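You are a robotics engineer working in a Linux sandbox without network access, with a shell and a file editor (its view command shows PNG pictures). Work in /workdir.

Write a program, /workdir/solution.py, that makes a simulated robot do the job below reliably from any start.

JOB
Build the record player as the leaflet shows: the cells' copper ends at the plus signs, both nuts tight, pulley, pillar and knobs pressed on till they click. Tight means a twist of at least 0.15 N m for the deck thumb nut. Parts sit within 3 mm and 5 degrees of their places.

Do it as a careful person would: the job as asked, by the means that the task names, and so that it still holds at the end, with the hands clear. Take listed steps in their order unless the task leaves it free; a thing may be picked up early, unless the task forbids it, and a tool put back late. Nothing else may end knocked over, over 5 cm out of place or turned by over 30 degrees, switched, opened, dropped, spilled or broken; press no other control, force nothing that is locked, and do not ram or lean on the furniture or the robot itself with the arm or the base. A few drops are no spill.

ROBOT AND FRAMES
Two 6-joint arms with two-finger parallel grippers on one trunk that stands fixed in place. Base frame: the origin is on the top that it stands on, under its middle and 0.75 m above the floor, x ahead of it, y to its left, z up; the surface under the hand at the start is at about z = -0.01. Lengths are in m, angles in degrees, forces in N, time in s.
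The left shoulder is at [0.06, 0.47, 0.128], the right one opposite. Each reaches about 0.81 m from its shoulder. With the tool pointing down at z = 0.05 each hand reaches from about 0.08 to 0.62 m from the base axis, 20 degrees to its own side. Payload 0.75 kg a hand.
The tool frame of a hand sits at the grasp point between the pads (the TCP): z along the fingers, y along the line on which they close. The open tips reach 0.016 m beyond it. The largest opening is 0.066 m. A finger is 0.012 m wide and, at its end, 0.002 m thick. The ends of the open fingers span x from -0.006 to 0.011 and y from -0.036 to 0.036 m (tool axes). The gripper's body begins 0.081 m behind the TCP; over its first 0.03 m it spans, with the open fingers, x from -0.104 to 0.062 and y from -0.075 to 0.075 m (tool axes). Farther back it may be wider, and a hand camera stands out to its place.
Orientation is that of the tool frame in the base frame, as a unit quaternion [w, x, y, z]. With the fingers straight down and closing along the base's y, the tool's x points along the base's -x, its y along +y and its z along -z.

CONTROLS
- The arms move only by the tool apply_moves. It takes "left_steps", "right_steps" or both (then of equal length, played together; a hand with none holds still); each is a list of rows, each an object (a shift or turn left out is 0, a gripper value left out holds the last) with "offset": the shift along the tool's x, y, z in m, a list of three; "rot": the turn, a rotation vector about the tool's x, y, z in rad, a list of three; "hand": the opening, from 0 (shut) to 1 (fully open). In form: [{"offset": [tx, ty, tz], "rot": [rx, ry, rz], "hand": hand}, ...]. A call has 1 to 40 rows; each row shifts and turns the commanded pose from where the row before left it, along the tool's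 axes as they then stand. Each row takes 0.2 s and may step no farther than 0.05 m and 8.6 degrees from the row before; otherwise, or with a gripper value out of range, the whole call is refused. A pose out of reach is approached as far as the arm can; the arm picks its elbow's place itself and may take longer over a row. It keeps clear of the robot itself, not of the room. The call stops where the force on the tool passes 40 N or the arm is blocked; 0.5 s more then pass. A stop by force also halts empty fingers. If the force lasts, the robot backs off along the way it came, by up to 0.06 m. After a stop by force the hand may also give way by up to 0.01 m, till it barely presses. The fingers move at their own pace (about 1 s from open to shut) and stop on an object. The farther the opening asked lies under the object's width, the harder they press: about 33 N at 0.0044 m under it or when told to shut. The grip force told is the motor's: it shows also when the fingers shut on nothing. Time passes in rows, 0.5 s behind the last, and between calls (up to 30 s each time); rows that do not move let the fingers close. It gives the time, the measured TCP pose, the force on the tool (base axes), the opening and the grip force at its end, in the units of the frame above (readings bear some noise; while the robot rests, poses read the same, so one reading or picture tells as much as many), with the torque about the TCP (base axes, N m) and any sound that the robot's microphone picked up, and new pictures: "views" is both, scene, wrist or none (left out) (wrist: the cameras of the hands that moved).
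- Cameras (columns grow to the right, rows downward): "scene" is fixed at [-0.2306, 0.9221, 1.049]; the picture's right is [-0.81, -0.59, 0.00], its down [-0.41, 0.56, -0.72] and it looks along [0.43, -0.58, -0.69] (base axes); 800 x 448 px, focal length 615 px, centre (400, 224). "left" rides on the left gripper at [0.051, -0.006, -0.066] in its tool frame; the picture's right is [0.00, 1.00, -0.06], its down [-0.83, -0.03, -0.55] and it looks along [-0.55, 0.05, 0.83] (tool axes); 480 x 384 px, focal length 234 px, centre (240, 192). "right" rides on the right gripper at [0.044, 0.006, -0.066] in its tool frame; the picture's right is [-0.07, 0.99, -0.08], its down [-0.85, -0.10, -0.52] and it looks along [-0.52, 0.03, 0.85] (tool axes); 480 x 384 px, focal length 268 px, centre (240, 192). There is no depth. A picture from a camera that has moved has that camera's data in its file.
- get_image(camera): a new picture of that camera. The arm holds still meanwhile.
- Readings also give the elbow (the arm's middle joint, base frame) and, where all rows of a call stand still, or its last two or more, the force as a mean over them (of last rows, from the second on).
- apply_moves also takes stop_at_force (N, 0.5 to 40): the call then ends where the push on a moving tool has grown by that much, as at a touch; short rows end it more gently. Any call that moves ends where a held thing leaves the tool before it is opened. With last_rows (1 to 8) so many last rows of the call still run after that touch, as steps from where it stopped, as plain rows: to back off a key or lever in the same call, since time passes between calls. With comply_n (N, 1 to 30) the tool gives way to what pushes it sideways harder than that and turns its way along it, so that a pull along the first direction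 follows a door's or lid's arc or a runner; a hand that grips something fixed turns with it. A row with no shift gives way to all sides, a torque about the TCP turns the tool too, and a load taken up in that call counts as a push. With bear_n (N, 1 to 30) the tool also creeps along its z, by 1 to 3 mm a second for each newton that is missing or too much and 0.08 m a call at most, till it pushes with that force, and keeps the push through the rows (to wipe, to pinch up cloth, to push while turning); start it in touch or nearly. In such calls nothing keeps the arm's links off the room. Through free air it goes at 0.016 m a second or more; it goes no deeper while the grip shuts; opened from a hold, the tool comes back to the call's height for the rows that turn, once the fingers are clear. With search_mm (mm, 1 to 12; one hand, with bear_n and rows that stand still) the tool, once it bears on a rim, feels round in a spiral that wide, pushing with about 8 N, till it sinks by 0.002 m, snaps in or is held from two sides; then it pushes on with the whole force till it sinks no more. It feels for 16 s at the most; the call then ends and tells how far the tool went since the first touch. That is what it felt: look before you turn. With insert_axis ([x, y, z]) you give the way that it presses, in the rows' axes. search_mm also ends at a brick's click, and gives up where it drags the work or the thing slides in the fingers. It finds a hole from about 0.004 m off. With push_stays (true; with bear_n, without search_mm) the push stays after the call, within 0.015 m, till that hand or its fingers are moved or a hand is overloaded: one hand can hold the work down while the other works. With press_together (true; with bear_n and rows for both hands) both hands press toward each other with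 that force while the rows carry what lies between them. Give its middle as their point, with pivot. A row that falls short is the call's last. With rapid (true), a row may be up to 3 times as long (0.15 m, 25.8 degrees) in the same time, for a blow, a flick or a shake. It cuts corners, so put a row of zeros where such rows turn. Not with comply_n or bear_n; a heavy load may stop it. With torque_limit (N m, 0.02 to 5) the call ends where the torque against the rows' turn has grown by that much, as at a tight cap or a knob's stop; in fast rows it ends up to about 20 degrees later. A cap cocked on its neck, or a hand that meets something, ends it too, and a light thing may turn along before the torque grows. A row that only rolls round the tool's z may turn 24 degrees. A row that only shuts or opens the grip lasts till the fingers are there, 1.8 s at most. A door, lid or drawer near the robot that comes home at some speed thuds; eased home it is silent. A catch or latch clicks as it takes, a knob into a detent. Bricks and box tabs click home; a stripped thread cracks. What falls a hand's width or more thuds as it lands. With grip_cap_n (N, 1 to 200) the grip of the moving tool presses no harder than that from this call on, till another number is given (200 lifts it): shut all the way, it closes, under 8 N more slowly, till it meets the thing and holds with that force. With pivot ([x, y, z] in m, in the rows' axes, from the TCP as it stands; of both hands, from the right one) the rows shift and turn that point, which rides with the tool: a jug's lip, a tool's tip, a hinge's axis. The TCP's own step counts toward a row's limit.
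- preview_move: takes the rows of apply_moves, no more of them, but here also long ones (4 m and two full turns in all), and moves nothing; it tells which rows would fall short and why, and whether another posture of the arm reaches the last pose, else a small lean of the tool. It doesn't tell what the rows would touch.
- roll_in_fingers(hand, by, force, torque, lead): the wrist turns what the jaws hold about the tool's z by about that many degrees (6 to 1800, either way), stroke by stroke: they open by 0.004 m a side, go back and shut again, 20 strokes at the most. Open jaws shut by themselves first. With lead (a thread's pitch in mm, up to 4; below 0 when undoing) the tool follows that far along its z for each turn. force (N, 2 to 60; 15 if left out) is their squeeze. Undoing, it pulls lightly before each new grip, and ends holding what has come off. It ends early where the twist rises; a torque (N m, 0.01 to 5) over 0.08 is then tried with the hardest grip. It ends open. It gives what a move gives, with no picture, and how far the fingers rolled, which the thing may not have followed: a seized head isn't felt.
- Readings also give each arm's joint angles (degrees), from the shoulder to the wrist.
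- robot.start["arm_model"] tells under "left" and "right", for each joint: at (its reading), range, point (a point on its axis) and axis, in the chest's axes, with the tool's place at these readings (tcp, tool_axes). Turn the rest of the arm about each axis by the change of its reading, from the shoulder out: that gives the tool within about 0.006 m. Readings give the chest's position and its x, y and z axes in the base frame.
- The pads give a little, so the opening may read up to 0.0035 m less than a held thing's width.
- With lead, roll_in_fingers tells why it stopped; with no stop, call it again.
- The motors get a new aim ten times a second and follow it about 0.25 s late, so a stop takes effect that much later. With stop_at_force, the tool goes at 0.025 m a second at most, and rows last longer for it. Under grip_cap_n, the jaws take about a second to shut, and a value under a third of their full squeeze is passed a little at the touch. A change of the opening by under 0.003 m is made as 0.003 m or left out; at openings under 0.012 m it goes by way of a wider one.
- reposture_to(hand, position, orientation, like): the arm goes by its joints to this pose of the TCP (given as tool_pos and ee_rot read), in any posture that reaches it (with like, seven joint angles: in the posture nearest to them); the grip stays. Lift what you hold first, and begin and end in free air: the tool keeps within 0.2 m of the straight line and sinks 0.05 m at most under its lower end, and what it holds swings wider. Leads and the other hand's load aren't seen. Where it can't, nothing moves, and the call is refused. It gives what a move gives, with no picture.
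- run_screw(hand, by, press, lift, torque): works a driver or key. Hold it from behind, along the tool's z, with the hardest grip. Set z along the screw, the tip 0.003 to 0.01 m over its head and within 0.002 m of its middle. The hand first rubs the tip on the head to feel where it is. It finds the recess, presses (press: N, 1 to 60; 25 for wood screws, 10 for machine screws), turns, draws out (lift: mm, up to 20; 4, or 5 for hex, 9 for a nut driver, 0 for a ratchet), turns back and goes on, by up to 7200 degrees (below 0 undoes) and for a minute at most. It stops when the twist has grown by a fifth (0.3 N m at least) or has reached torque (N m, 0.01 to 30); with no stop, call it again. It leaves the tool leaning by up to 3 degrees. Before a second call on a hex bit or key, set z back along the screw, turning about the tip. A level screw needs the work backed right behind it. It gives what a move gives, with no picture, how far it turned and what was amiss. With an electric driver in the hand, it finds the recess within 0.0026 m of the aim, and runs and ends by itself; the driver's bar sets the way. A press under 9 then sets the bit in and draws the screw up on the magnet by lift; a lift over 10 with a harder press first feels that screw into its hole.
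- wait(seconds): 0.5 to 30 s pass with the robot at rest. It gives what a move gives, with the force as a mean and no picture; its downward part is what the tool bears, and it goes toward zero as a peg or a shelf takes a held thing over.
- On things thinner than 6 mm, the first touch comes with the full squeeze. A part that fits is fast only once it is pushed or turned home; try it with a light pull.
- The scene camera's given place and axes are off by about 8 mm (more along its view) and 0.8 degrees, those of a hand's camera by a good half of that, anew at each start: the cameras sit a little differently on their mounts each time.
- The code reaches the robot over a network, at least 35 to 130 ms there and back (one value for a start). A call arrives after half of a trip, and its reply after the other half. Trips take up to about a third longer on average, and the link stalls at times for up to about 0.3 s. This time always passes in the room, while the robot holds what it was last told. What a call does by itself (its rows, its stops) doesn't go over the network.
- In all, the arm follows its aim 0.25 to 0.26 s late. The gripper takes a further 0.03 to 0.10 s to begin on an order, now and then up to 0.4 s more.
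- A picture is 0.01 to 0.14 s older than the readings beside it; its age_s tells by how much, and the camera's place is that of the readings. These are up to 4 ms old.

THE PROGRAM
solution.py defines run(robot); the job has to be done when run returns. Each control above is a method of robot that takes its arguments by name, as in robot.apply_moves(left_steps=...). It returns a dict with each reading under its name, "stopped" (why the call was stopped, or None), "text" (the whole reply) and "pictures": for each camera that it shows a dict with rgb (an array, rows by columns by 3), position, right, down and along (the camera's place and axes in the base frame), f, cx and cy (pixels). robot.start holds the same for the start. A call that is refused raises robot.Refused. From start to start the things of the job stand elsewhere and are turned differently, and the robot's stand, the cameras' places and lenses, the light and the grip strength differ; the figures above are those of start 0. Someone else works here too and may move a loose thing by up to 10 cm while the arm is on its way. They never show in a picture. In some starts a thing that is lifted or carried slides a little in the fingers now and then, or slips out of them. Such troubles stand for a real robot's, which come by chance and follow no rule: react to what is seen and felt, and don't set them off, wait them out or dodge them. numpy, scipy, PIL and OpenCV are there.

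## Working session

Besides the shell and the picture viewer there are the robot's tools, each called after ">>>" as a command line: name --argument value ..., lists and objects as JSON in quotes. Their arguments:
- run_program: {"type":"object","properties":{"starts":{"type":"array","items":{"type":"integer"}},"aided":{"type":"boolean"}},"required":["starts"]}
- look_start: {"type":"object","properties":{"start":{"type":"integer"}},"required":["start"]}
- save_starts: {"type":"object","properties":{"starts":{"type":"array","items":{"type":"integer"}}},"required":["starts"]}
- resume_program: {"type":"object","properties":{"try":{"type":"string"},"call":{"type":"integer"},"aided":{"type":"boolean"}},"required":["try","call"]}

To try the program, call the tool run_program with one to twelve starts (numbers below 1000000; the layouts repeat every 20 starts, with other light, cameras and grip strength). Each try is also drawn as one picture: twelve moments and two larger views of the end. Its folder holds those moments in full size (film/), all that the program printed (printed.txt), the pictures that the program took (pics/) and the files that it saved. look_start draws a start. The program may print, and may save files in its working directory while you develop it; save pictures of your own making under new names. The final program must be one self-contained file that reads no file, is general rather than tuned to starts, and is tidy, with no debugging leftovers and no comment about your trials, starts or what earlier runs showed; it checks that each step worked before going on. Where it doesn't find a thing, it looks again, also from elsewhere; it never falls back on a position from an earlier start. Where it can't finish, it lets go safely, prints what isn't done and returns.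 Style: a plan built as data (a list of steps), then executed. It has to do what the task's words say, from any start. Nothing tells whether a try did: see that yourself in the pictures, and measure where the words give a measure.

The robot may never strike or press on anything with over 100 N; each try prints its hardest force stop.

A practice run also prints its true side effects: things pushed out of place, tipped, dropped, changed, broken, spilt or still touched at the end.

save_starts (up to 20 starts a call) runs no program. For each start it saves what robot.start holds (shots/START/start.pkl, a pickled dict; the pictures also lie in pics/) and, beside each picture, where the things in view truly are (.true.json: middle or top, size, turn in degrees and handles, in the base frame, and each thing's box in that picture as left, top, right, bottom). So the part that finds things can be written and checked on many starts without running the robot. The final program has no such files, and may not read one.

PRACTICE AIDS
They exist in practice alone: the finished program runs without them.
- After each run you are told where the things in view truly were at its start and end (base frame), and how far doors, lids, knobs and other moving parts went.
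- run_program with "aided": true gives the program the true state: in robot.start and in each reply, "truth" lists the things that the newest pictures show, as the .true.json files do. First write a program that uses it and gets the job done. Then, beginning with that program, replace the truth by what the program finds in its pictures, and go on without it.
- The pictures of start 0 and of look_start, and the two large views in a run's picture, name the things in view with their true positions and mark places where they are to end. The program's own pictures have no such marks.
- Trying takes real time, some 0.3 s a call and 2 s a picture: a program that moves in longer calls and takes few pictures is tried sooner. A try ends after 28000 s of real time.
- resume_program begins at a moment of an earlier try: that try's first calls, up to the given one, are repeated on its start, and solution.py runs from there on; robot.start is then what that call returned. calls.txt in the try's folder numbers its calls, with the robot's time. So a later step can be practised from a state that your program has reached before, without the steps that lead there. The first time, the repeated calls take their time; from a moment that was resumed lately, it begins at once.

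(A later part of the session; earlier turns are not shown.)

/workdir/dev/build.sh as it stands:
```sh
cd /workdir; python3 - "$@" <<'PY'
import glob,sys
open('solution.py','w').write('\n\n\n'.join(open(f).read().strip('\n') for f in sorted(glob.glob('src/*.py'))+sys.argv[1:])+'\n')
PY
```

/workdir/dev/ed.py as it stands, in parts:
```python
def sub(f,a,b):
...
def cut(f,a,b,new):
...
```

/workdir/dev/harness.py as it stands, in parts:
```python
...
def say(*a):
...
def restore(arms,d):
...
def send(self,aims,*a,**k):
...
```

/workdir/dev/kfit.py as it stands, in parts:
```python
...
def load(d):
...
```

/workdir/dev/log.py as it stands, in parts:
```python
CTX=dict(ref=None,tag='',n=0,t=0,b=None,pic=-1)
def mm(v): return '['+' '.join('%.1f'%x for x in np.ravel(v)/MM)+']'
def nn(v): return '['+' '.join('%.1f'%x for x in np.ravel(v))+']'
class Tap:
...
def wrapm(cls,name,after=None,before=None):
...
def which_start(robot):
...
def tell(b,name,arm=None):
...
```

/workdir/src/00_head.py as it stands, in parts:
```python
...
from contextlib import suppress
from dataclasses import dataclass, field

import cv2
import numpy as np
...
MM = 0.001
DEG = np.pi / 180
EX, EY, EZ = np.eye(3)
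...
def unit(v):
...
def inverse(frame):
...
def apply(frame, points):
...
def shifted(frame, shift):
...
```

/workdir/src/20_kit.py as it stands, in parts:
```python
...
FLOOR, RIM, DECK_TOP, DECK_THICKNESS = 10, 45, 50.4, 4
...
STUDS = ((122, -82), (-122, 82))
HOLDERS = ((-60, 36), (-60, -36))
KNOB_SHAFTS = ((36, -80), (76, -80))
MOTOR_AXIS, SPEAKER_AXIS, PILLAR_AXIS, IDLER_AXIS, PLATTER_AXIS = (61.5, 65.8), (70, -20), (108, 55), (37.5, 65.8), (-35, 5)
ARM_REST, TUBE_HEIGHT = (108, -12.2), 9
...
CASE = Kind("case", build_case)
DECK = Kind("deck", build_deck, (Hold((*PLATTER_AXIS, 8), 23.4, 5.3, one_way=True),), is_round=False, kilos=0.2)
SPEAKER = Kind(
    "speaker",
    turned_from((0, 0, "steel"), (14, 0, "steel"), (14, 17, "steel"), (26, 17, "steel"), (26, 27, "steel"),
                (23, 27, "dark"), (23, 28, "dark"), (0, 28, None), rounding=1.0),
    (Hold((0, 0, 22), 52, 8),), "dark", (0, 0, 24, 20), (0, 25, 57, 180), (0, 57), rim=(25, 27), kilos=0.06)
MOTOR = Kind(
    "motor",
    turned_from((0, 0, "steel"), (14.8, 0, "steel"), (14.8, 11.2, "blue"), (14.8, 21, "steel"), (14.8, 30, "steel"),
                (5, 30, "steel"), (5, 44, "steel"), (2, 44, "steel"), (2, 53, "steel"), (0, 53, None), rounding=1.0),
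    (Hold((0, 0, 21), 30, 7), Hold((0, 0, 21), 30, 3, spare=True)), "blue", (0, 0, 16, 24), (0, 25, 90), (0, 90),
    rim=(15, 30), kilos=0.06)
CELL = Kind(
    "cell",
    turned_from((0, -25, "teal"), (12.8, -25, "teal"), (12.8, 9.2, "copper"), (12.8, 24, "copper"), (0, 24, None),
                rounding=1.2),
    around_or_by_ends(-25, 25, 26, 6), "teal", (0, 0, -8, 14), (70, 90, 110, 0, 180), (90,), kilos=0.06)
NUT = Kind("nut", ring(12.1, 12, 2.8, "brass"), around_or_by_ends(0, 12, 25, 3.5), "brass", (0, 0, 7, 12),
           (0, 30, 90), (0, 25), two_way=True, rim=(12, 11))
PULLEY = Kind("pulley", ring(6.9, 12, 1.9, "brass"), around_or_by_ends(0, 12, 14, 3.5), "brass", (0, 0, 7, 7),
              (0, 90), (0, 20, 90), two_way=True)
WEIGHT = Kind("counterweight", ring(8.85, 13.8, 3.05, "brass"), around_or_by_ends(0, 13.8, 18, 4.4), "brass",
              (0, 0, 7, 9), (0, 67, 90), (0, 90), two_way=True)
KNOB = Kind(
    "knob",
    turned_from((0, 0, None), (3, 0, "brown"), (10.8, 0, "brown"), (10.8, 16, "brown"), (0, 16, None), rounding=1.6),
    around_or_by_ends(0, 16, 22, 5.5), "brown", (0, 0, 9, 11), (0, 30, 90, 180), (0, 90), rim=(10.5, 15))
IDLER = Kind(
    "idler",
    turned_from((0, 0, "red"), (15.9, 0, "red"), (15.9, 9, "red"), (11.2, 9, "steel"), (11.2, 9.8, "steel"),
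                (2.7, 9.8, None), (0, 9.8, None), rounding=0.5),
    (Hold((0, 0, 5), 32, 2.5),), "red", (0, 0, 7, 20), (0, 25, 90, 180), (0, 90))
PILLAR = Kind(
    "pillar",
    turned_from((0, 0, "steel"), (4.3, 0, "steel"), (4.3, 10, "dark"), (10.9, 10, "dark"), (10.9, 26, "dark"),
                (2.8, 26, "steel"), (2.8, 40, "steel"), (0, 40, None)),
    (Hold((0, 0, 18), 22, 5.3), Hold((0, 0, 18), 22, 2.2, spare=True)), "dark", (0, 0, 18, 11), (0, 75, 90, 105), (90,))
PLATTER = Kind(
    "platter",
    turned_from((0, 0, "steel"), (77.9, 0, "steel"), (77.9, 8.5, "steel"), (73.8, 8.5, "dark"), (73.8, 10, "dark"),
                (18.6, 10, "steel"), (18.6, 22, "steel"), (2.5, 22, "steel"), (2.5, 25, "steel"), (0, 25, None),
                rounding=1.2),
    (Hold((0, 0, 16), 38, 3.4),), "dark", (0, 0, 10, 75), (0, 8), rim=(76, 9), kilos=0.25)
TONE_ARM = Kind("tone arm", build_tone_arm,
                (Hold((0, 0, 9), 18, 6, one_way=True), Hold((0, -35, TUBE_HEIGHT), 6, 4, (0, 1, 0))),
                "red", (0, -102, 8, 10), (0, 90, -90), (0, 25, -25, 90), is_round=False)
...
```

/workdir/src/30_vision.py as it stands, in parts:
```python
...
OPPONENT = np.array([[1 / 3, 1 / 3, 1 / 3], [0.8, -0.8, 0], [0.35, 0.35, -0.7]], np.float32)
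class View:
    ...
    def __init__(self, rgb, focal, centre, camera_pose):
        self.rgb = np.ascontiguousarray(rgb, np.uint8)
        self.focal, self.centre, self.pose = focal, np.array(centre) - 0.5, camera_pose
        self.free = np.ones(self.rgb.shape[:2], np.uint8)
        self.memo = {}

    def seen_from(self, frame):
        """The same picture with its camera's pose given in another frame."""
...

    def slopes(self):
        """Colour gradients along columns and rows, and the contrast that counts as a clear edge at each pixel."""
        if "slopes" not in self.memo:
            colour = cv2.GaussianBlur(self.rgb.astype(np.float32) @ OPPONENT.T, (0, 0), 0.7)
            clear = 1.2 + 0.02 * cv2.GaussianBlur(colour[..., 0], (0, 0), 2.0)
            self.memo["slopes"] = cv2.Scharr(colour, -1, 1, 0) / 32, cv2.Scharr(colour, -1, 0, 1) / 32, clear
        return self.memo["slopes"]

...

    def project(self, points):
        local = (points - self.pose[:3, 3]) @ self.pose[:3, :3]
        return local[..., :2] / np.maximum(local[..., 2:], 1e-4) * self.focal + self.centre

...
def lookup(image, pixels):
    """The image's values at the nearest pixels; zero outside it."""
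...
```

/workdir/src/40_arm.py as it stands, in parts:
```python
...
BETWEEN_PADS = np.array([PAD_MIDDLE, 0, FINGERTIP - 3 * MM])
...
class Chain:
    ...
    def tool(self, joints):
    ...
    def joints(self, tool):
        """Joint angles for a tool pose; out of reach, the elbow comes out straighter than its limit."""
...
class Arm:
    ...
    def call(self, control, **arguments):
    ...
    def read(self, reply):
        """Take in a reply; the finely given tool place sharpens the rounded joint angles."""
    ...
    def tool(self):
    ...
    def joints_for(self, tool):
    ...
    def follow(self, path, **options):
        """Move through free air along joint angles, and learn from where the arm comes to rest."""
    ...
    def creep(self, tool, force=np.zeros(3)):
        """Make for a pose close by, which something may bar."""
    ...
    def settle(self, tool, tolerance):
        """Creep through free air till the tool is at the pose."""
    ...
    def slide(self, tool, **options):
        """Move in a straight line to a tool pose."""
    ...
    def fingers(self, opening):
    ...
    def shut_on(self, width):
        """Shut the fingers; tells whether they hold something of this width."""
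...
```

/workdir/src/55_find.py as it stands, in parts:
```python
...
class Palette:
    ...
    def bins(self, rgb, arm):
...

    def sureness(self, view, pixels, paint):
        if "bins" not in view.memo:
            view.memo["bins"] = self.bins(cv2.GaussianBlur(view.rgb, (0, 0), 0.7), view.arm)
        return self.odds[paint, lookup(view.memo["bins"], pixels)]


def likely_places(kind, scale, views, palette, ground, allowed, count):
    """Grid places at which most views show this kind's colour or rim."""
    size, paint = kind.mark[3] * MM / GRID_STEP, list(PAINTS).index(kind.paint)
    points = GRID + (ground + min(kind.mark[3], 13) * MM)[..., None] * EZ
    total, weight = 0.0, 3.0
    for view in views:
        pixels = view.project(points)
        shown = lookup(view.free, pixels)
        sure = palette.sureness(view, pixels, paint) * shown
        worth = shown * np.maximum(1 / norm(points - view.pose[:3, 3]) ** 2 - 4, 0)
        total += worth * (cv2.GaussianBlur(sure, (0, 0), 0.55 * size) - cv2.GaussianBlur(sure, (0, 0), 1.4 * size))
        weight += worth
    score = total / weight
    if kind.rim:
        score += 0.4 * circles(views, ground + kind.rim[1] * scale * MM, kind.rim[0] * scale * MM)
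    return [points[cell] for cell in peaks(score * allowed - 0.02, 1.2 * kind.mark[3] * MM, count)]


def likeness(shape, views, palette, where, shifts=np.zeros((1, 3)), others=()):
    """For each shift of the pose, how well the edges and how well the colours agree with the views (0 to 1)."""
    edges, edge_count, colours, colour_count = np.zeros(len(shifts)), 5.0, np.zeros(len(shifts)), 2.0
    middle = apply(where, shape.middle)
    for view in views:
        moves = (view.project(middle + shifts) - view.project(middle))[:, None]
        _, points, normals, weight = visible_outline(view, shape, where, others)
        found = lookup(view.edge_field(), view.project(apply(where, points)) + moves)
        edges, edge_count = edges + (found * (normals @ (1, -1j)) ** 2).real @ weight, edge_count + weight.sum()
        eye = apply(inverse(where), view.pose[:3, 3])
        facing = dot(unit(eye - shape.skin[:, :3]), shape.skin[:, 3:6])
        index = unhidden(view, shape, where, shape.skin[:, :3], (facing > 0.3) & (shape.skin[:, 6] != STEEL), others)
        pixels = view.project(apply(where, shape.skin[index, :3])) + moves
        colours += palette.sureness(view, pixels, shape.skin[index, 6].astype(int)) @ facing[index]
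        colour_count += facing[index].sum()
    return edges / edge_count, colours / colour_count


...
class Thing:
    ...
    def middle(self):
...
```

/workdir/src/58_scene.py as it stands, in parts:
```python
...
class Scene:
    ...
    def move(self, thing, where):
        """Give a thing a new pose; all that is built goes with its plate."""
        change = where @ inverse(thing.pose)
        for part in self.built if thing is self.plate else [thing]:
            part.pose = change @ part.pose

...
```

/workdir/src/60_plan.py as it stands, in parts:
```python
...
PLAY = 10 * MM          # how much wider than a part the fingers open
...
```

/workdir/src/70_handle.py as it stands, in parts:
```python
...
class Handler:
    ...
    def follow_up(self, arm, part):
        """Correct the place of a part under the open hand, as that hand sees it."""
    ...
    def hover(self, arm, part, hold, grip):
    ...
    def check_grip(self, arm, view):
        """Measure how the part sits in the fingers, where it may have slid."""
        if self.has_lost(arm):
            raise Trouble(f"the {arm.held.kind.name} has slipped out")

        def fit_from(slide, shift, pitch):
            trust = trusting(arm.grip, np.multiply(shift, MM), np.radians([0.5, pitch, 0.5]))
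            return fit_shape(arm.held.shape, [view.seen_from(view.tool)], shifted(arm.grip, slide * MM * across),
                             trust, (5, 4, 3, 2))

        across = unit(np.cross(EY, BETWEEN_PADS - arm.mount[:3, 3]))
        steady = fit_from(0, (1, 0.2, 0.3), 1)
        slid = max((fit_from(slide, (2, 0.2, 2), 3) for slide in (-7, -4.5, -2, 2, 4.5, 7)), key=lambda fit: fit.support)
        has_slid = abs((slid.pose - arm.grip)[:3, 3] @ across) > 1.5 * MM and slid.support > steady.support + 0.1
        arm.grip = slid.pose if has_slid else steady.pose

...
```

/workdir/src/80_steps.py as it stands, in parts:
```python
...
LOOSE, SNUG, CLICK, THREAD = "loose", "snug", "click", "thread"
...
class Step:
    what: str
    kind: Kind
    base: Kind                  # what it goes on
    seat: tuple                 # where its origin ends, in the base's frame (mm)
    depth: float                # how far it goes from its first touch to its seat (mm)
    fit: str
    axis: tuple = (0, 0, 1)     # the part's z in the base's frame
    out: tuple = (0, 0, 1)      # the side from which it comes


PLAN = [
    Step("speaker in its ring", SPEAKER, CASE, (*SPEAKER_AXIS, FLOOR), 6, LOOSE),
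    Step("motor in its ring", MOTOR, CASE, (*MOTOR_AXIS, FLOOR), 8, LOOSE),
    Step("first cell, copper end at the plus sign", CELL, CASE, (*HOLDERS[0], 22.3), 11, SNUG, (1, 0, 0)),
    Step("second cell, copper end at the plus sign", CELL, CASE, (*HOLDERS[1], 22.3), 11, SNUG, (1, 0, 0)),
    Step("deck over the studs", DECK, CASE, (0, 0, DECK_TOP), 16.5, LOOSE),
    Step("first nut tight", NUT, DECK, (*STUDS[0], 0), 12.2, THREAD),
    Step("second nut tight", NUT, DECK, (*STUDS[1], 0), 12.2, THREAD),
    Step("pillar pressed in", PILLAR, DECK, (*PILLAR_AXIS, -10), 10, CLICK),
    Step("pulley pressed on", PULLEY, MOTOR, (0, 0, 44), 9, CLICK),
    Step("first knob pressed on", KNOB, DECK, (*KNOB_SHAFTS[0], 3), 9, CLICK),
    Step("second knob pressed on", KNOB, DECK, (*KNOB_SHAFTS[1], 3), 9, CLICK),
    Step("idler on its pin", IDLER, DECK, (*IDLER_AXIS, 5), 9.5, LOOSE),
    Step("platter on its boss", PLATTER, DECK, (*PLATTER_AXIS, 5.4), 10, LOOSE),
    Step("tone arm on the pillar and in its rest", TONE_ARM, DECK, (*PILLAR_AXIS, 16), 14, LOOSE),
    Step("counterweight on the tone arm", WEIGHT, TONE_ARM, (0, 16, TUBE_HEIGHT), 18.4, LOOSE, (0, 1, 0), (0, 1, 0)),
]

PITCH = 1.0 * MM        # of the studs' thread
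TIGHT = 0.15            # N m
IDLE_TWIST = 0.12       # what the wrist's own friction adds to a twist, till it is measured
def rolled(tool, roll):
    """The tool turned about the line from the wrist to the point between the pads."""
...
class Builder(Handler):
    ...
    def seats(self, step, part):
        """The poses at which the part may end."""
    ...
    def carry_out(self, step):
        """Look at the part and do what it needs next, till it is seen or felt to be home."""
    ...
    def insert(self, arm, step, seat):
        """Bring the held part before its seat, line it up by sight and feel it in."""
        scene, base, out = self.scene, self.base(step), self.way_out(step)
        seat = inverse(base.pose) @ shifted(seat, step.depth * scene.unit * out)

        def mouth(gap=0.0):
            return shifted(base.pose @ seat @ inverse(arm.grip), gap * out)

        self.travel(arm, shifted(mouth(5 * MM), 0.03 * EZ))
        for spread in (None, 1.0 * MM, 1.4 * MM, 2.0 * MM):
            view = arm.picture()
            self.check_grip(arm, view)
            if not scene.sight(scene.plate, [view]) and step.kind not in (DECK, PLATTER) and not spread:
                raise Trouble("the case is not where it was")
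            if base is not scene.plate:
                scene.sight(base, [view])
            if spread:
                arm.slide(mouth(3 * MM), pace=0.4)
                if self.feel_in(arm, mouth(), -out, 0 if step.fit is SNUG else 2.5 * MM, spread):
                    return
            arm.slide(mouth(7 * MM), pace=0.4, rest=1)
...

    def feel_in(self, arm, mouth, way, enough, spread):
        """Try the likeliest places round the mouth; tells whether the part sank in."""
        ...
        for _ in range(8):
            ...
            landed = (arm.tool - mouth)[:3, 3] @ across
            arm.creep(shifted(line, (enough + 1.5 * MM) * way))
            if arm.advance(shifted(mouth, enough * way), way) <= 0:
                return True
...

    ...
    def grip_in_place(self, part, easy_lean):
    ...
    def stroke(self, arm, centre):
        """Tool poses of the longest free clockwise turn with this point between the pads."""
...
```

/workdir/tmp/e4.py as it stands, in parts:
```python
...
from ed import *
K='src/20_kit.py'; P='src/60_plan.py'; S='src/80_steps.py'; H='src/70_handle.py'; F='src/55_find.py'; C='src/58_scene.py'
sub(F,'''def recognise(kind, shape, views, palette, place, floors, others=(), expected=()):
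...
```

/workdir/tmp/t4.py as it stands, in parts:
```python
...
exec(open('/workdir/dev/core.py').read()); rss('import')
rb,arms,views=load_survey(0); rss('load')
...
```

View /workdir/tmp/a.png

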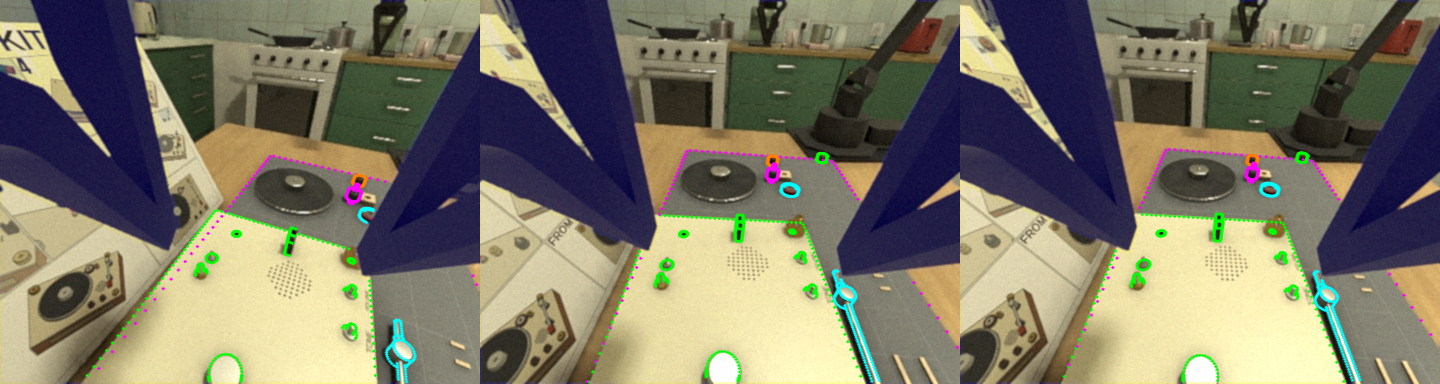

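```bash
cd /workdir && cat > tmp/e5.py <<'EOF'
import sys; sys.path.insert(0,'/workdir/dev')
from ed import *
K='src/20_kit.py'; P='src/60_plan.py'; S='src/80_steps.py'; H='src/70_handle.py'; F='src/55_find.py'; C='src/58_scene.py'; V='src/30_vision.py'
sub(C,"change = where @ inverse(thing.pose)","change = where @ np.linalg.inv(thing.pose)")
sub('src/00_head.py',"from dataclasses import dataclass, field\n","from dataclasses import dataclass\nfrom functools import lru_cache\n")
sub(V,"        self.memo = {}\n","")
cut(V,"    def slopes(self)","    def project",'''    @lru_cache(12)
    def slopes(self):
        """Colour gradients along columns and rows, and the contrast that counts as a clear edge at each pixel."""
        colour = cv2.GaussianBlur(cv2.transform(self.rgb.astype(np.float32), OPPONENT), (0, 0), 0.7)
        clear = 1.2 + 0.02 * cv2.GaussianBlur(colour[..., 0], (0, 0), 2.0)
        return cv2.Scharr(colour, -1, 1, 0) / 32, cv2.Scharr(colour, -1, 0, 1) / 32, clear

    @lru_cache(6)
    def edge_field(self):
        """The edges, widened a little, as vectors of twice their normal's direction."""
        by_column, by_row, clear = self.slopes()
        doubled = ((by_column + 1j * by_row) ** 2).sum(-1)
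        return ndimage.gaussian_filter(doubled / (abs(doubled) + 1.5 * clear ** 2), 0.7)

''')
cut(F,"    def sureness","\n\ndef likely_places",'''    @lru_cache(40)
    def binned(self, view):
        return self.bins(cv2.GaussianBlur(view.rgb, (0, 0), 0.7), view.arm)

    def sureness(self, view, pixels, paint):
        return self.odds[paint, lookup(self.binned(view), pixels)]
''')
sub(F,"moves = (view.project(middle + shifts) - view.project(middle))[:, None]","moves = np.float32(view.project(middle + shifts) - view.project(middle))[:, None]")
sub(F,"view.project(apply(where, points)) + moves)","np.float32(view.project(apply(where, points))) + moves)")
sub(F,"pixels = view.project(apply(where, shape.skin[index, :3])) + moves","pixels = np.float32(view.project(apply(where, shape.skin[index, :3]))) + moves")
sub(H,"[view.seen_from(view.tool)], shifted(arm.grip, slide * MM * across),\n                             trust, (5, 4, 3, 2))","views, shifted(arm.grip, slide * MM * across), trust, (5, 4, 3, 2))")
sub(H,"        across = unit(np.cross(EY, BETWEEN_PADS - arm.mount[:3, 3]))","        views, across = [view.seen_from(view.tool)], unit(np.cross(EY, BETWEEN_PADS - arm.mount[:3, 3]))")
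sub(K,"(0, 30, 90), (0, 25), two_way","(0, 28, 55, 90), (0, 25), two_way")
sub(K,"(0, 30, 90, 180), (0, 90)","(0, 28, 55, 90, 180), (0, 90)")
sub(K,"(0, 90), (0, 20, 90), two_way","(0, 40, 90), (0, 20, 90), two_way")
cut(S,"    depth: float","PITCH = 1.0",'''    depth: float                # how far it goes from its first touch to its seat (mm)
    entry: float                # how far it must sink under a light touch to count as having found its way in
    fit: str
    axis: tuple = (0, 0, 1)     # the part's z in the base's frame
    out: tuple = (0, 0, 1)      # the side from which it comes


PLAN = [
    Step("speaker in its ring", SPEAKER, CASE, (*SPEAKER_AXIS, FLOOR), 6, 3, LOOSE),
    Step("motor in its ring", MOTOR, CASE, (*MOTOR_AXIS, FLOOR), 8, 4.5, LOOSE),
    Step("first cell, copper end at the plus sign", CELL, CASE, (*HOLDERS[0], 22.3), 11, 0, SNUG, (1, 0, 0)),
    Step("second cell, copper end at the plus sign", CELL, CASE, (*HOLDERS[1], 22.3), 11, 0, SNUG, (1, 0, 0)),
    Step("deck over the studs", DECK, CASE, (0, 0, DECK_TOP), 16.5, 11, LOOSE),
    Step("first nut tight", NUT, DECK, (*STUDS[0], 0), 12.2, 4.5, THREAD),
    Step("second nut tight", NUT, DECK, (*STUDS[1], 0), 12.2, 4.5, THREAD),
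    Step("pillar pressed in", PILLAR, DECK, (*PILLAR_AXIS, -10), 10, 3, CLICK),
    Step("pulley pressed on", PULLEY, MOTOR, (0, 0, 44), 9, 3, CLICK),
    Step("first knob pressed on", KNOB, DECK, (*KNOB_SHAFTS[0], 3), 9, 3, CLICK),
    Step("second knob pressed on", KNOB, DECK, (*KNOB_SHAFTS[1], 3), 9, 3, CLICK),
    Step("idler on its pin", IDLER, DECK, (*IDLER_AXIS, 5), 9.5, 5, LOOSE),
    Step("platter on its boss", PLATTER, DECK, (*PLATTER_AXIS, 5.4), 10, 6, LOOSE),
    Step("tone arm on the pillar and in its rest", TONE_ARM, DECK, (*PILLAR_AXIS, 16), 14, 4.5, LOOSE),
    Step("counterweight on the tone arm", WEIGHT, TONE_ARM, (0, 16, TUBE_HEIGHT), 18.4, 8, LOOSE, (0, 1, 0), (0, 1, 0)),
]

''')
sub(S,"0 if step.fit is SNUG else 2.5 * MM, spread)","step.entry * MM, spread)")
sub(S,"def feel_in(self, arm, mouth, way, enough, spread)","def feel_in(self, arm, mouth, way, entry, spread)")
sub(S,"(enough + 1.5 * MM) * way","min(entry + 1.5 * MM, 4 * MM) * way")
sub(S,"shifted(mouth, enough * way)","shifted(mouth, entry * way)")
EOF
python3 tmp/e5.py; OMP_NUM_THREADS=1 python3 tmp/t4.py | tail -3; python3 -c "import threadpoolctl" ; env | grep -i thread
```

```text
__init__ 234 MB peak 234 t 17
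scene 234 MB peak 234 t 17
disc 266 MB peak 318 t 85Traceback (most recent call last):
  File "<string>", line 1, in <module>
    import threadpoolctl
ModuleNotFoundError: No module named 'threadpoolctl'
```

```bash
cd /workdir && cat > body.py <<'EOF'
def lg(arm,tag=''): say('  x',tag,'roll %.1f aim %.1f twist %.2f'%(arm.joints[5]/DEG,arm.aim[5]/DEG,arm.twist),nn(arm.force),'w%.1f %.0fN'%(arm.opening/MM,arm.squeeze),mm((apply(arm.tool,BETWEEN_PADS)-CTX['nut'].middle)@arm.tool[:3,:3]))
def screw_down(self,step,nut):
    arm, hold, grip = self.grip_in_place(nut, 4); CTX['nut']=nut
    width, lowest = hold.width * self.scene.unit, apply(self.seats(step, nut)[0], nut.shape.middle)[2]
    self.hover(arm, nut, hold, grip); arm.slide(shifted(nut.pose @ grip, 2 * MM * EZ), pace=0.4)
    def grab():
        path = arm.joints_for(self.stroke(arm, nut.middle + 2 * MM * EZ))
        arm.follow(path[path[:, 5] < max(arm.joints[5], path[0, 5] + DEG)][::-1], rapid=True, rest=1)
        self.follow_up(arm, nut); tell(self,'nut')
        tools = self.stroke(arm, nut.middle + MM * EZ); arm.settle(tools[0], 1.5 * MM); arm.shut_on(width); lg(arm,'grab'); return tools
    def drop(): arm.creep(arm.tool); arm.fingers(width + PLAY)
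    tight=False
    for k in range(10):
        tools=grab(); left, start = nut.middle[2] - lowest, arm.joints[5]
        tools[:, 2, 3] -= np.linspace(0, np.clip(left, 0, PITCH * len(tools) / 18), len(tools)); Q=arm.joints_for(tools)
        if left>1.3*MM:
            try: arm.follow(Q, rapid=bool(k<3), torque_limit=CTX['lim'])
            except Resisted:
                if (Q[:,5]>arm.joints[5]+.1).any(): arm.follow(Q[Q[:,5]>arm.joints[5]+.1],rapid=True)
        else:
            Q=np.vstack([np.linspace(a,b,3)[1:] for a,b in zip(Q,Q[1:])]); o=[]
            for q in Q:
                arm.follow([q],rapid=True); o.append(arm.twist)
                if arm.twist>.24: tight=True; break
            say('  x slow',np.array(o))
            if tight:
                lg(arm,'hit')
                for i in range(6): arm.send([arm.chain.joints(rolled(arm.chain.tool(arm.aim), (1 if i<3 else 4)*DEG))]); lg(arm)
        nut.pose = shifted(nut.pose, -np.clip(PITCH * (arm.joints[5] - start) / (2 * np.pi), 0, max(left, 0)) * EZ); drop()
        if tight: break
    tools=grab(); o=[]
    for i in range(10): arm.send([arm.chain.joints(rolled(arm.chain.tool(arm.aim), DEG))]); o.append((arm.joints[5]/DEG,arm.twist))
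    say('  x fine',np.array(o).T); drop()
    for lim in (.03,.07,.15):
        tools=grab()
        try: arm.follow(arm.joints_for(np.array([rolled(tools[0],30*DEG)])),torque_limit=lim)
        except Resisted: pass
        lg(arm,'lim %.2f'%lim); drop()
    grab(); drop(); arm.follow(arm.joints_for(tools[:9]),rapid=True)
    r=arm.call('roll_in_fingers',hand=arm.name,by=90,torque=.25,lead=1); arm.read(r); say(r['text'][:600]); lg(arm,'rif'); tell(self,'nut',arm)
    raise SystemExit
Builder.screw_down=screw_down
def run(robot):
    b=Builder(Tap(robot)); st=which_start(robot); sc=b.scene=restore(b.arms,pickle.load(open(f'/workdir/tmp/scene{st}.pkl','rb')))
    todo={0:[4,5],1:[4,5],9:[4,5],14:[4,5],12:[4,6],4:[4,7,13,14],6:[4,11,12],3:[4,7,13,14],16:[1,4,8,11,12],2:[4,7,13,14]}[st]
    CTX['lim']={0:.03,1:.05,9:.07}.get(st,.1)
    for i in todo:
        try: b.carry_out(PLAN[i])
        except Trouble as e:
            say('TROUBLE',e); return
def _lim(*a):
    if CTX['t']>430: raise SystemExit
wrapm(Builder,'bring',None,_lim); wrapm(Builder,'tamp',None,_lim); wrapm(Handler,'seek',None,_lim); wrapm(Builder,'push_home',None,_lim)
EOF
bash dev/build.sh dev/harness.py dev/log.py body.py; rm -rf runs/019_start{0,2,5,7,8,10,13,15,17,18,19}/pics
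```

```text
(no output)
```

>>> run_program --starts '[0,1,9,14,12,4,6,3,16,2]' --aided true

```text
start 0: the program ran to its end; ended at 397 s after 245 calls; force stops 0; side effects: player deck is still touched; player nut1 is still touched; picture: runs/020_start0/film.png
truly, at the start (base frame, m): record player case middle [0.435, 0.076, 0.033], turned -90.0 degrees; turntable motor middle [0.237, -0.114, 0.028], turned -93.0 degrees; small loudspeaker middle [0.2, -0.255, 0.016], turned -124.0 degrees; baby cell middle [0.301, 0.166, 0.014], turned -93.0 degrees; baby cell middle [0.259, 0.093, 0.014], turned 87.0 degrees; deck plate middle [0.397, 0.37, 0.026], turned 167.0 degrees; idler wheel middle [0.316, -0.173, 0.007], turned -93.0 degrees; turntable platter middle [0.448, -0.184, 0.014], turned 166.0 degrees; tone arm middle [0.151, 0.172, -0.001], turned -128.0 degrees; counterweight middle [0.222, 0.283, 0.01], turned 93.0 degrees; deck thumb nut middle [0.404, -0.327, 0.008], turned 165.0 degrees; deck thumb nut middle [0.462, -0.323, 0.008], turned 124.0 degrees; motor pulley middle [0.315, -0.109, 0.008], turned -93.0 degrees; tone arm pillar middle [0.335, -0.225, 0.013], turned -171.0 degrees; push-on control cap middle [0.246, -0.331, 0.01], turned -50.0 degrees; push-on control cap middle [0.342, -0.356, -0.002], turned -175.0 degrees
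truly, at the end (base frame, m): record player case middle [0.435, 0.077, 0.033], turned -90.0 degrees; turntable motor middle [0.237, -0.114, 0.028], turned -93.0 degrees; small loudspeaker middle [0.2, -0.254, 0.016], turned -124.0 degrees; baby cell middle [0.301, 0.166, 0.014], turned -93.0 degrees; baby cell middle [0.259, 0.093, 0.014], turned 87.0 degrees; deck plate middle [0.434, 0.078, 0.063], turned -90.0 degrees; idler wheel middle [0.316, -0.173, 0.007], turned -93.0 degrees; turntable platter middle [0.448, -0.184, 0.014], turned 166.0 degrees; tone arm middle [0.151, 0.172, -0.001], turned -128.0 degrees; counterweight middle [0.222, 0.283, 0.01], turned 93.0 degrees; deck thumb nut middle [0.355, -0.041, 0.057], turned -66.0 degrees; motor pulley middle [0.315, -0.109, 0.008], turned -93.0 degrees; tone arm pillar middle [0.335, -0.225, 0.013], turned -169.0 degrees; push-on control cap middle [0.246, -0.331, 0.01], turned -50.0 degrees; push-on control cap middle [0.342, -0.356, -0.002], turned -175.0 degrees; grey project board middle [0.375, 0.072, 0.002], turned -93.0 degrees

start 1: the program ran to its end; ended at 343 s after 208 calls; force stops 0; side effects: none; picture: runs/020_start1/film.png
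truly, at the start (base frame, m): record player case middle [0.36, -0.003, 0.032], turned -101.0 degrees; turntable motor middle [0.148, -0.153, 0.027], turned -103.0 degrees; small loudspeaker middle [0.135, -0.229, 0.015], turned -103.0 degrees; baby cell middle [0.136, 0.177, 0.003], turned -40.0 degrees; baby cell middle [0.128, 0.102, 0.003], turned 74.0 degrees; deck plate middle [0.377, 0.273, 0.026], turned 168.0 degrees; idler wheel middle [0.215, -0.222, 0.007], turned -103.0 degrees; turntable platter middle [0.321, -0.241, 0.014], turned 120.0 degrees; tone arm middle [0.238, 0.007, 0.011], turned 167.0 degrees; counterweight middle [0.32, 0.167, 0.011], turned 167.0 degrees; deck thumb nut middle [0.282, -0.368, 0.008], turned 71.0 degrees; deck thumb nut middle [0.316, -0.377, 0.008], turned -98.0 degrees; motor pulley middle [0.224, -0.161, 0.008], turned -103.0 degrees; tone arm pillar middle [0.224, -0.289, 0.021], turned -172.0 degrees; push-on control cap middle [0.091, -0.354, 0.01], turned -34.0 degrees; push-on control cap middle [0.215, -0.372, 0.01], turned -97.0 degrees
truly, at the end (base frame, m): record player case middle [0.359, -0.002, 0.032], turned -101.0 degrees; turntable motor middle [0.148, -0.153, 0.027], turned -103.0 degrees; small loudspeaker middle [0.135, -0.229, 0.015], turned -103.0 degrees; baby cell middle [0.136, 0.177, 0.003], turned -40.0 degrees; baby cell middle [0.128, 0.102, 0.003], turned 74.0 degrees; deck plate middle [0.359, -0.002, 0.062], turned -101.0 degrees; idler wheel middle [0.215, -0.222, 0.007], turned -103.0 degrees; turntable platter middle [0.321, -0.241, 0.014], turned 120.0 degrees; tone arm middle [0.238, 0.007, 0.011], turned 167.0 degrees; deck thumb nut middle [0.26, -0.1, 0.056], turned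 16.0 degrees; deck thumb nut middle [0.316, -0.377, 0.008], turned -98.0 degrees; motor pulley middle [0.224, -0.161, 0.008], turned -103.0 degrees; tone arm pillar middle [0.224, -0.289, 0.021], turned -172.0 degrees; push-on control cap middle [0.091, -0.354, 0.01], turned -34.0 degrees; push-on control cap middle [0.215, -0.372, 0.01], turned -97.0 degrees; grey project board middle [0.311, 0.005, 0.002], turned -103.0 degrees

start 9: the program ran to its end; ended at 298 s after 180 calls; force stops 0; side effects: none; picture: runs/020_start9/film.png
truly, at the start (base frame, m): record player case middle [0.37, -0.013, 0.04], turned -105.0 degrees; turntable motor middle [0.153, -0.147, 0.035], turned -103.0 degrees; small loudspeaker middle [0.033, -0.327, 0.012], turned -42.0 degrees; baby cell middle [0.194, 0.133, 0.022], turned -78.0 degrees; baby cell middle [0.108, 0.073, 0.011], turned 109.0 degrees; deck plate middle [0.392, 0.294, 0.034], turned 165.0 degrees; idler wheel middle [0.219, -0.216, 0.015], turned -103.0 degrees; turntable platter middle [0.333, -0.243, 0.022], turned -109.0 degrees; tone arm middle [0.244, 0.012, 0.019], turned 167.0 degrees; counterweight middle [0.201, 0.021, 0.019], turned 36.0 degrees; deck thumb nut middle [0.226, -0.382, 0.016], turned 179.0 degrees; deck thumb nut middle [0.357, -0.38, 0.016], turned 0.0 degrees; motor pulley middle [0.229, -0.155, 0.016], turned -103.0 degrees; tone arm pillar middle [0.204, -0.281, 0.032], turned -103.0 degrees; push-on control cap middle [0.169, -0.395, 0.006], turned -24.0 degrees; push-on control cap middle [0.368, -0.441, 0.006], turned -114.0 degrees
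truly, at the end (base frame, m): record player case middle [0.37, -0.013, 0.04], turned -105.0 degrees; turntable motor middle [0.153, -0.147, 0.035], turned -103.0 degrees; small loudspeaker middle [0.033, -0.327, 0.012], turned -42.0 degrees; baby cell middle [0.192, 0.132, 0.022], turned -78.0 degrees; baby cell middle [0.108, 0.073, 0.011], turned 109.0 degrees; deck plate middle [0.37, -0.012, 0.07], turned -105.0 degrees; idler wheel middle [0.219, -0.216, 0.015], turned -103.0 degrees; turntable platter middle [0.333, -0.243, 0.022], turned -109.0 degrees; tone arm middle [0.244, 0.012, 0.019], turned 167.0 degrees; counterweight middle [0.198, 0.019, 0.018], turned 36.0 degrees; deck thumb nut middle [0.265, -0.105, 0.064], turned -93.0 degrees; deck thumb nut middle [0.357, -0.38, 0.016], turned 0.0 degrees; motor pulley middle [0.229, -0.155, 0.016], turned -103.0 degrees; tone arm pillar middle [0.204, -0.281, 0.032], turned -103.0 degrees; push-on control cap middle [0.169, -0.395, 0.006], turned -24.0 degrees; push-on control cap middle [0.368, -0.441, 0.006], turned -114.0 degrees

start 14: the program ran to its end; ended at 331 s after 208 calls; force stops 0; side effects: none; picture: runs/020_start14/film.png
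truly, at the start (base frame, m): record player case middle [0.327, 0.038, 0.036], turned -104.0 degrees; turntable motor middle [0.098, -0.107, 0.032], turned -104.0 degrees; small loudspeaker middle [0.088, -0.19, 0.019], turned 40.0 degrees; baby cell middle [0.047, 0.19, 0.006], turned 63.0 degrees; baby cell middle [0.16, 0.096, 0.018], turned 76.0 degrees; deck plate middle [0.36, 0.309, 0.03], turned 176.0 degrees; idler wheel middle [0.166, -0.181, 0.01], turned -104.0 degrees; turntable platter middle [0.271, -0.211, 0.018], turned -14.0 degrees; tone arm middle [0.196, 0.056, 0.014], turned 166.0 degrees; counterweight middle [0.121, 0.005, 0.014], turned -104.0 degrees; deck thumb nut middle [0.171, -0.289, 0.011], turned 32.0 degrees; deck thumb nut middle [0.294, -0.348, 0.011], turned 21.0 degrees; motor pulley middle [0.177, -0.117, 0.011], turned -104.0 degrees; tone arm pillar middle [0.154, -0.223, 0.025], turned -78.0 degrees; push-on control cap middle [0.035, -0.207, 0.013], turned -23.0 degrees; push-on control cap middle [0.2, -0.381, 0.001], turned 103.0 degrees
truly, at the end (base frame, m): record player case middle [0.328, 0.037, 0.036], turned -104.0 degrees; turntable motor middle [0.098, -0.107, 0.032], turned -104.0 degrees; small loudspeaker middle [0.088, -0.19, 0.019], turned 40.0 degrees; baby cell middle [0.047, 0.19, 0.006], turned 63.0 degrees; baby cell middle [0.16, 0.096, 0.018], turned 76.0 degrees; deck plate middle [0.327, 0.037, 0.068], turned -104.0 degrees; idler wheel middle [0.166, -0.181, 0.01], turned -104.0 degrees; turntable platter middle [0.271, -0.211, 0.018], turned -14.0 degrees; tone arm middle [0.196, 0.056, 0.014], turned 166.0 degrees; counterweight middle [0.121, 0.005, 0.014], turned -104.0 degrees; deck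 thumb nut middle [0.221, -0.062, 0.062], turned 162.0 degrees; deck thumb nut middle [0.294, -0.348, 0.011], turned 21.0 degrees; motor pulley middle [0.177, -0.117, 0.011], turned -104.0 degrees; tone arm pillar middle [0.154, -0.223, 0.025], turned -78.0 degrees; push-on control cap middle [0.035, -0.207, 0.013], turned -23.0 degrees; push-on control cap middle [0.2, -0.381, 0.001], turned 103.0 degrees

start 12: the program ran to its end; ended at 413 s after 300 calls; force stops 0; side effects: player deck is still touched; picture: runs/020_start12/film.png
truly, at the start (base frame, m): record player case middle [0.416, 0.002, 0.037], turned -92.0 degrees; turntable motor middle [0.232, -0.179, 0.032], turned -92.0 degrees; small loudspeaker middle [0.196, -0.301, 0.02], turned -113.0 degrees; baby cell middle [0.166, 0.143, 0.008], turned -85.0 degrees; baby cell middle [0.201, 0.028, 0.019], turned 22.0 degrees; deck plate middle [0.378, 0.287, 0.031], turned -177.0 degrees; idler wheel middle [0.31, -0.234, 0.012], turned -92.0 degrees; turntable platter middle [0.455, -0.248, 0.019], turned -93.0 degrees; tone arm middle [0.291, -0.007, 0.016], turned 178.0 degrees; counterweight middle [0.146, 0.065, 0.004], turned -36.0 degrees; deck thumb nut middle [0.377, -0.381, 0.013], turned -67.0 degrees; deck thumb nut middle [0.425, -0.433, 0.002], turned -91.0 degrees; tone arm pillar middle [0.282, -0.291, 0.026], turned -160.0 degrees; push-on control cap middle [0.263, -0.418, 0.006], turned -18.0 degrees; push-on control cap middle [0.331, -0.417, 0.003], turned 65.0 degrees; grey project board middle [0.362, 0.004, 0.007], turned -92.0 degrees
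truly, at the end (base frame, m): record player case middle [0.415, 0.003, 0.037], turned -92.0 degrees; turntable motor middle [0.232, -0.179, 0.032], turned -92.0 degrees; small loudspeaker middle [0.196, -0.301, 0.02], turned -113.0 degrees; baby cell middle [0.166, 0.143, 0.008], turned -85.0 degrees; baby cell middle [0.201, 0.028, 0.019], turned 21.0 degrees; deck plate middle [0.415, 0.003, 0.066], turned -91.0 degrees; idler wheel middle [0.31, -0.234, 0.012], turned -92.0 degrees; turntable platter middle [0.455, -0.248, 0.019], turned -93.0 degrees; tone arm middle [0.291, -0.007, 0.016], turned 178.0 degrees; counterweight middle [0.146, 0.065, 0.004], turned -36.0 degrees; deck thumb nut middle [0.495, 0.116, 0.061], turned 147.0 degrees; deck thumb nut middle [0.425, -0.433, 0.002], turned -91.0 degrees; motor pulley middle [0.308, -0.173, 0.013], turned -92.0 degrees; tone arm pillar middle [0.282, -0.291, 0.026], turned -160.0 degrees; push-on control cap middle [0.263, -0.418, 0.006], turned -18.0 degrees; push-on control cap middle [0.331, -0.417, 0.003], turned 65.0 degrees

start 4: the program ran to its end; ended at 219 s after 136 calls; force stops 0; side effects: none; picture: runs/020_start4/film.png
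truly, at the start (base frame, m): record player case middle [0.426, 0.004, 0.039], turned -94.0 degrees; turntable motor middle [0.236, -0.163, 0.034], turned -91.0 degrees; small loudspeaker middle [0.169, -0.372, 0.011], turned -69.0 degrees; baby cell middle [0.248, 0.12, 0.021], turned 89.0 degrees; baby cell middle [0.248, 0.04, 0.021], turned 89.0 degrees; deck plate middle [0.372, 0.315, 0.033], turned 4.0 degrees; idler wheel middle [0.316, -0.216, 0.014], turned -91.0 degrees; turntable platter middle [0.438, -0.259, 0.021], turned -41.0 degrees; tone arm middle [0.175, 0.105, 0.006], turned 4.0 degrees; counterweight middle [0.233, -0.054, 0.017], turned -91.0 degrees; deck thumb nut middle [0.347, -0.348, 0.015], turned 84.0 degrees; deck thumb nut middle [0.424, -0.426, 0.003], turned -49.0 degrees; motor pulley middle [0.312, -0.155, 0.015], turned -91.0 degrees; tone arm pillar middle [0.316, -0.282, 0.031], turned 18.0 degrees; push-on control cap middle [0.238, -0.312, 0.017], turned 75.0 degrees; push-on control cap middle [0.468, -0.432, 0.005], turned 179.0 degrees
truly, at the end (base frame, m): record player case middle [0.426, 0.004, 0.039], turned -94.0 degrees; turntable motor middle [0.236, -0.163, 0.034], turned -91.0 degrees; small loudspeaker middle [0.169, -0.372, 0.011], turned -69.0 degrees; baby cell middle [0.248, 0.12, 0.021], turned 89.0 degrees; baby cell middle [0.248, 0.04, 0.021], turned 89.0 degrees; deck plate middle [0.426, 0.004, 0.069], turned -94.0 degrees; idler wheel middle [0.316, -0.216, 0.014], turned -91.0 degrees; turntable platter middle [0.438, -0.259, 0.021], turned -41.0 degrees; tone arm middle [0.432, -0.099, 0.081], turned -95.0 degrees; counterweight middle [0.491, -0.104, 0.081], turned -95.0 degrees; deck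 thumb nut middle [0.347, -0.348, 0.015], turned 84.0 degrees; deck thumb nut middle [0.424, -0.426, 0.003], turned -49.0 degrees; motor pulley middle [0.312, -0.155, 0.015], turned -91.0 degrees; tone arm pillar middle [0.47, -0.102, 0.068], turned -57.0 degrees; push-on control cap middle [0.238, -0.312, 0.017], turned 75.0 degrees; push-on control cap middle [0.468, -0.432, 0.005], turned 179.0 degrees

start 6: the program ran to its end; ended at 168 s after 99 calls; force stops 0; side effects: none; picture: runs/020_start6/film.png
truly, at the start (base frame, m): record player case middle [0.426, -0.029, 0.041], turned -80.0 degrees; turntable motor middle [0.286, -0.246, 0.036], turned -80.0 degrees; small loudspeaker middle [0.23, -0.406, 0.013], turned -66.0 degrees; baby cell middle [0.104, 0.151, 0.012], turned 49.0 degrees; baby cell middle [0.211, -0.055, 0.023], turned -70.0 degrees; deck plate middle [0.322, 0.242, 0.035], turned -167.0 degrees; idler wheel middle [0.374, -0.283, 0.016], turned -80.0 degrees; turntable platter middle [0.51, -0.26, 0.023], turned 49.0 degrees; tone arm middle [0.306, -0.065, 0.02], turned -170.0 degrees; counterweight middle [0.166, -0.079, 0.008], turned -30.0 degrees; deck thumb nut middle [0.433, -0.41, 0.017], turned 99.0 degrees; deck thumb nut middle [0.618, -0.376, 0.011], turned 142.0 degrees; motor pulley middle [0.358, -0.223, 0.017], turned -80.0 degrees; tone arm pillar middle [0.386, -0.348, 0.033], turned -80.0 degrees; push-on control cap middle [0.311, -0.473, 0.007], turned -39.0 degrees; push-on control cap middle [0.569, -0.376, 0.019], turned 148.0 degrees
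truly, at the end (base frame, m): record player case middle [0.426, -0.029, 0.041], turned -80.0 degrees; turntable motor middle [0.286, -0.246, 0.036], turned -80.0 degrees; small loudspeaker middle [0.23, -0.406, 0.013], turned -66.0 degrees; baby cell middle [0.104, 0.151, 0.012], turned 49.0 degrees; baby cell middle [0.211, -0.055, 0.023], turned -70.0 degrees; deck plate middle [0.426, -0.03, 0.071], turned -80.0 degrees; idler wheel middle [0.494, -0.054, 0.069], turned -90.0 degrees; turntable platter middle [0.425, 0.003, 0.076], turned 58.0 degrees; tone arm middle [0.306, -0.065, 0.02], turned -170.0 degrees; counterweight middle [0.166, -0.079, 0.008], turned -30.0 degrees; deck thumb nut middle [0.433, -0.41, 0.017], turned 99.0 degrees; deck thumb nut middle [0.618, -0.376, 0.011], turned 142.0 degrees; motor pulley middle [0.358, -0.223, 0.017], turned -80.0 degrees; tone arm pillar middle [0.386, -0.348, 0.033], turned -80.0 degrees; push-on control cap middle [0.311, -0.473, 0.007], turned -39.0 degrees; push-on control cap middle [0.569, -0.376, 0.019], turned 148.0 degrees

start 3: the program ran to its end; ended at 401 s after 258 calls; force stops 0; side effects: none; picture: runs/020_start3/film.png
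truly, at the start (base frame, m): record player case middle [0.391, 0.032, 0.037], turned -81.0 degrees; turntable motor middle [0.188, -0.149, 0.032], turned -92.0 degrees; small loudspeaker middle [0.095, -0.253, 0.008], turned -69.0 degrees; baby cell middle [0.101, 0.108, 0.007], turned -62.0 degrees; baby cell middle [0.206, 0.056, 0.019], turned 88.0 degrees; deck plate middle [0.35, 0.303, 0.03], turned -174.0 degrees; idler wheel middle [0.268, -0.205, 0.011], turned -92.0 degrees; turntable platter middle [0.388, -0.246, 0.018], turned 123.0 degrees; tone arm middle [0.248, 0.025, 0.015], turned 178.0 degrees; counterweight middle [0.137, 0.107, 0.002], turned -116.0 degrees; deck thumb nut middle [0.328, -0.37, 0.012], turned 92.0 degrees; deck thumb nut middle [0.448, -0.35, 0.012], turned -161.0 degrees; motor pulley middle [0.265, -0.143, 0.012], turned -92.0 degrees; tone arm pillar middle [0.265, -0.272, 0.029], turned 108.0 degrees; push-on control cap middle [0.197, -0.336, 0.014], turned -74.0 degrees; push-on control cap middle [0.279, -0.359, 0.014], turned -123.0 degrees
truly, at the end (base frame, m): record player case middle [0.39, 0.032, 0.037], turned -82.0 degrees; turntable motor middle [0.188, -0.149, 0.032], turned -92.0 degrees; small loudspeaker middle [0.095, -0.253, 0.008], turned -69.0 degrees; baby cell middle [0.101, 0.108, 0.007], turned -62.0 degrees; baby cell middle [0.206, 0.056, 0.019], turned 88.0 degrees; deck plate middle [0.39, 0.031, 0.067], turned -82.0 degrees; idler wheel middle [0.267, -0.205, 0.011], turned -92.0 degrees; turntable platter middle [0.388, -0.247, 0.018], turned 123.0 degrees; tone arm middle [0.417, -0.069, 0.08], turned -83.0 degrees; counterweight middle [0.477, -0.062, 0.081], turned 97.0 degrees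; deck thumb nut middle [0.328, -0.37, 0.012], turned 92.0 degrees; deck thumb nut middle [0.448, -0.35, 0.012], turned -161.0 degrees; motor pulley middle [0.265, -0.143, 0.012], turned -92.0 degrees; tone arm pillar middle [0.456, -0.064, 0.067], turned 87.0 degrees; push-on control cap middle [0.197, -0.336, 0.014], turned -74.0 degrees; push-on control cap middle [0.279, -0.36, 0.014], turned -123.0 degrees

start 16: the program ran to its end; ended at 256 s after 152 calls; force stops 0; side effects: none; picture: runs/020_start16/film.png
truly, at the start (base frame, m): record player case middle [0.402, 0.003, 0.037], turned -105.0 degrees; turntable motor middle [0.181, -0.135, 0.032], turned -100.0 degrees; small loudspeaker middle [0.066, -0.267, 0.008], turned 169.0 degrees; baby cell middle [0.253, 0.202, 0.019], turned 165.0 degrees; baby cell middle [0.12, 0.113, 0.007], turned -41.0 degrees; deck plate middle [0.382, 0.325, 0.03], turned 165.0 degrees; idler wheel middle [0.254, -0.202, 0.011], turned -100.0 degrees; turntable platter middle [0.363, -0.221, 0.018], turned -13.0 degrees; tone arm middle [0.264, 0.035, 0.015], turned 170.0 degrees; counterweight middle [0.186, 0.075, 0.015], turned 161.0 degrees; deck thumb nut middle [0.339, -0.381, 0.012], turned 111.0 degrees; deck thumb nut middle [0.374, -0.354, 0.012], turned 119.0 degrees; motor pulley middle [0.26, -0.138, 0.012], turned -100.0 degrees; tone arm pillar middle [0.264, -0.263, 0.019], turned -10.0 degrees; push-on control cap middle [0.178, -0.376, 0.002], turned 140.0 degrees; push-on control cap middle [0.428, -0.423, 0.002], turned 25.0 degrees
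truly, at the end (base frame, m): record player case middle [0.402, 0.003, 0.037], turned -105.0 degrees; turntable motor middle [0.448, -0.072, 0.042], turned 155.0 degrees; small loudspeaker middle [0.066, -0.267, 0.008], turned 169.0 degrees; baby cell middle [0.12, 0.113, 0.007], turned -41.0 degrees; deck plate middle [0.402, 0.003, 0.068], turned -105.0 degrees; idler wheel middle [0.455, -0.049, 0.066], turned -114.0 degrees; turntable platter middle [0.416, 0.036, 0.073], turned -38.0 degrees; tone arm middle [0.264, 0.035, 0.015], turned 170.0 degrees; counterweight middle [0.183, 0.077, 0.014], turned 161.0 degrees; deck thumb nut middle [0.339, -0.381, 0.012], turned 111.0 degrees; deck thumb nut middle [0.374, -0.354, 0.012], turned 119.0 degrees; motor pulley middle [0.448, -0.072, 0.066], turned -101.0 degrees; tone arm pillar middle [0.265, -0.263, 0.019], turned -9.0 degrees; push-on control cap middle [0.178, -0.376, 0.002], turned 140.0 degrees; push-on control cap middle [0.428, -0.423, 0.002], turned 25.0 degrees; grey project board middle [0.339, 0.037, 0.006], turned -100.0 degrees

start 2: the program ran to its end; ended at 223 s after 130 calls; force stops 0; side effects: none; picture: runs/020_start2/film.png
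truly, at the start (base frame, m): record player case middle [0.424, -0.004, 0.04], turned -89.0 degrees; turntable motor middle [0.224, -0.203, 0.035], turned -90.0 degrees; small loudspeaker middle [0.252, -0.465, 0.011], turned 66.0 degrees; baby cell middle [0.228, 0.137, 0.022], turned 2.0 degrees; baby cell middle [0.154, 0.075, 0.016], turned 7.0 degrees; deck plate middle [0.359, 0.279, 0.034], turned 180.0 degrees; idler wheel middle [0.307, -0.257, 0.014], turned -90.0 degrees; turntable platter middle [0.439, -0.295, 0.021], turned 59.0 degrees; tone arm middle [0.279, -0.021, 0.018], turned 180.0 degrees; counterweight middle [0.187, 0.021, 0.017], turned 30.0 degrees; deck thumb nut middle [0.47, -0.402, 0.015], turned -107.0 degrees; deck thumb nut middle [0.321, -0.416, 0.015], turned 88.0 degrees; motor pulley middle [0.303, -0.193, 0.015], turned -90.0 degrees; tone arm pillar middle [0.348, -0.293, 0.02], turned 31.0 degrees; push-on control cap middle [0.28, -0.298, 0.017], turned -104.0 degrees; push-on control cap middle [0.4, -0.386, 0.017], turned 60.0 degrees
truly, at the end (base frame, m): record player case middle [0.424, -0.004, 0.04], turned -89.0 degrees; turntable motor middle [0.224, -0.203, 0.035], turned -90.0 degrees; small loudspeaker middle [0.252, -0.465, 0.011], turned 66.0 degrees; baby cell middle [0.228, 0.137, 0.022], turned 2.0 degrees; baby cell middle [0.154, 0.075, 0.016], turned 7.0 degrees; deck plate middle [0.424, -0.004, 0.071], turned -89.0 degrees; idler wheel middle [0.307, -0.257, 0.014], turned -90.0 degrees; turntable platter middle [0.439, -0.295, 0.021], turned 59.0 degrees; tone arm middle [0.44, -0.11, 0.084], turned -90.0 degrees; counterweight middle [0.502, -0.11, 0.084], turned -90.0 degrees; deck thumb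 nut middle [0.47, -0.402, 0.015], turned -107.0 degrees; deck thumb nut middle [0.321, -0.416, 0.015], turned 88.0 degrees; motor pulley middle [0.303, -0.193, 0.015], turned -90.0 degrees; tone arm pillar middle [0.48, -0.11, 0.07], turned 99.0 degrees; push-on control cap middle [0.28, -0.298, 0.017], turned -104.0 degrees; push-on control cap middle [0.4, -0.386, 0.017], turned 60.0 degrees
```

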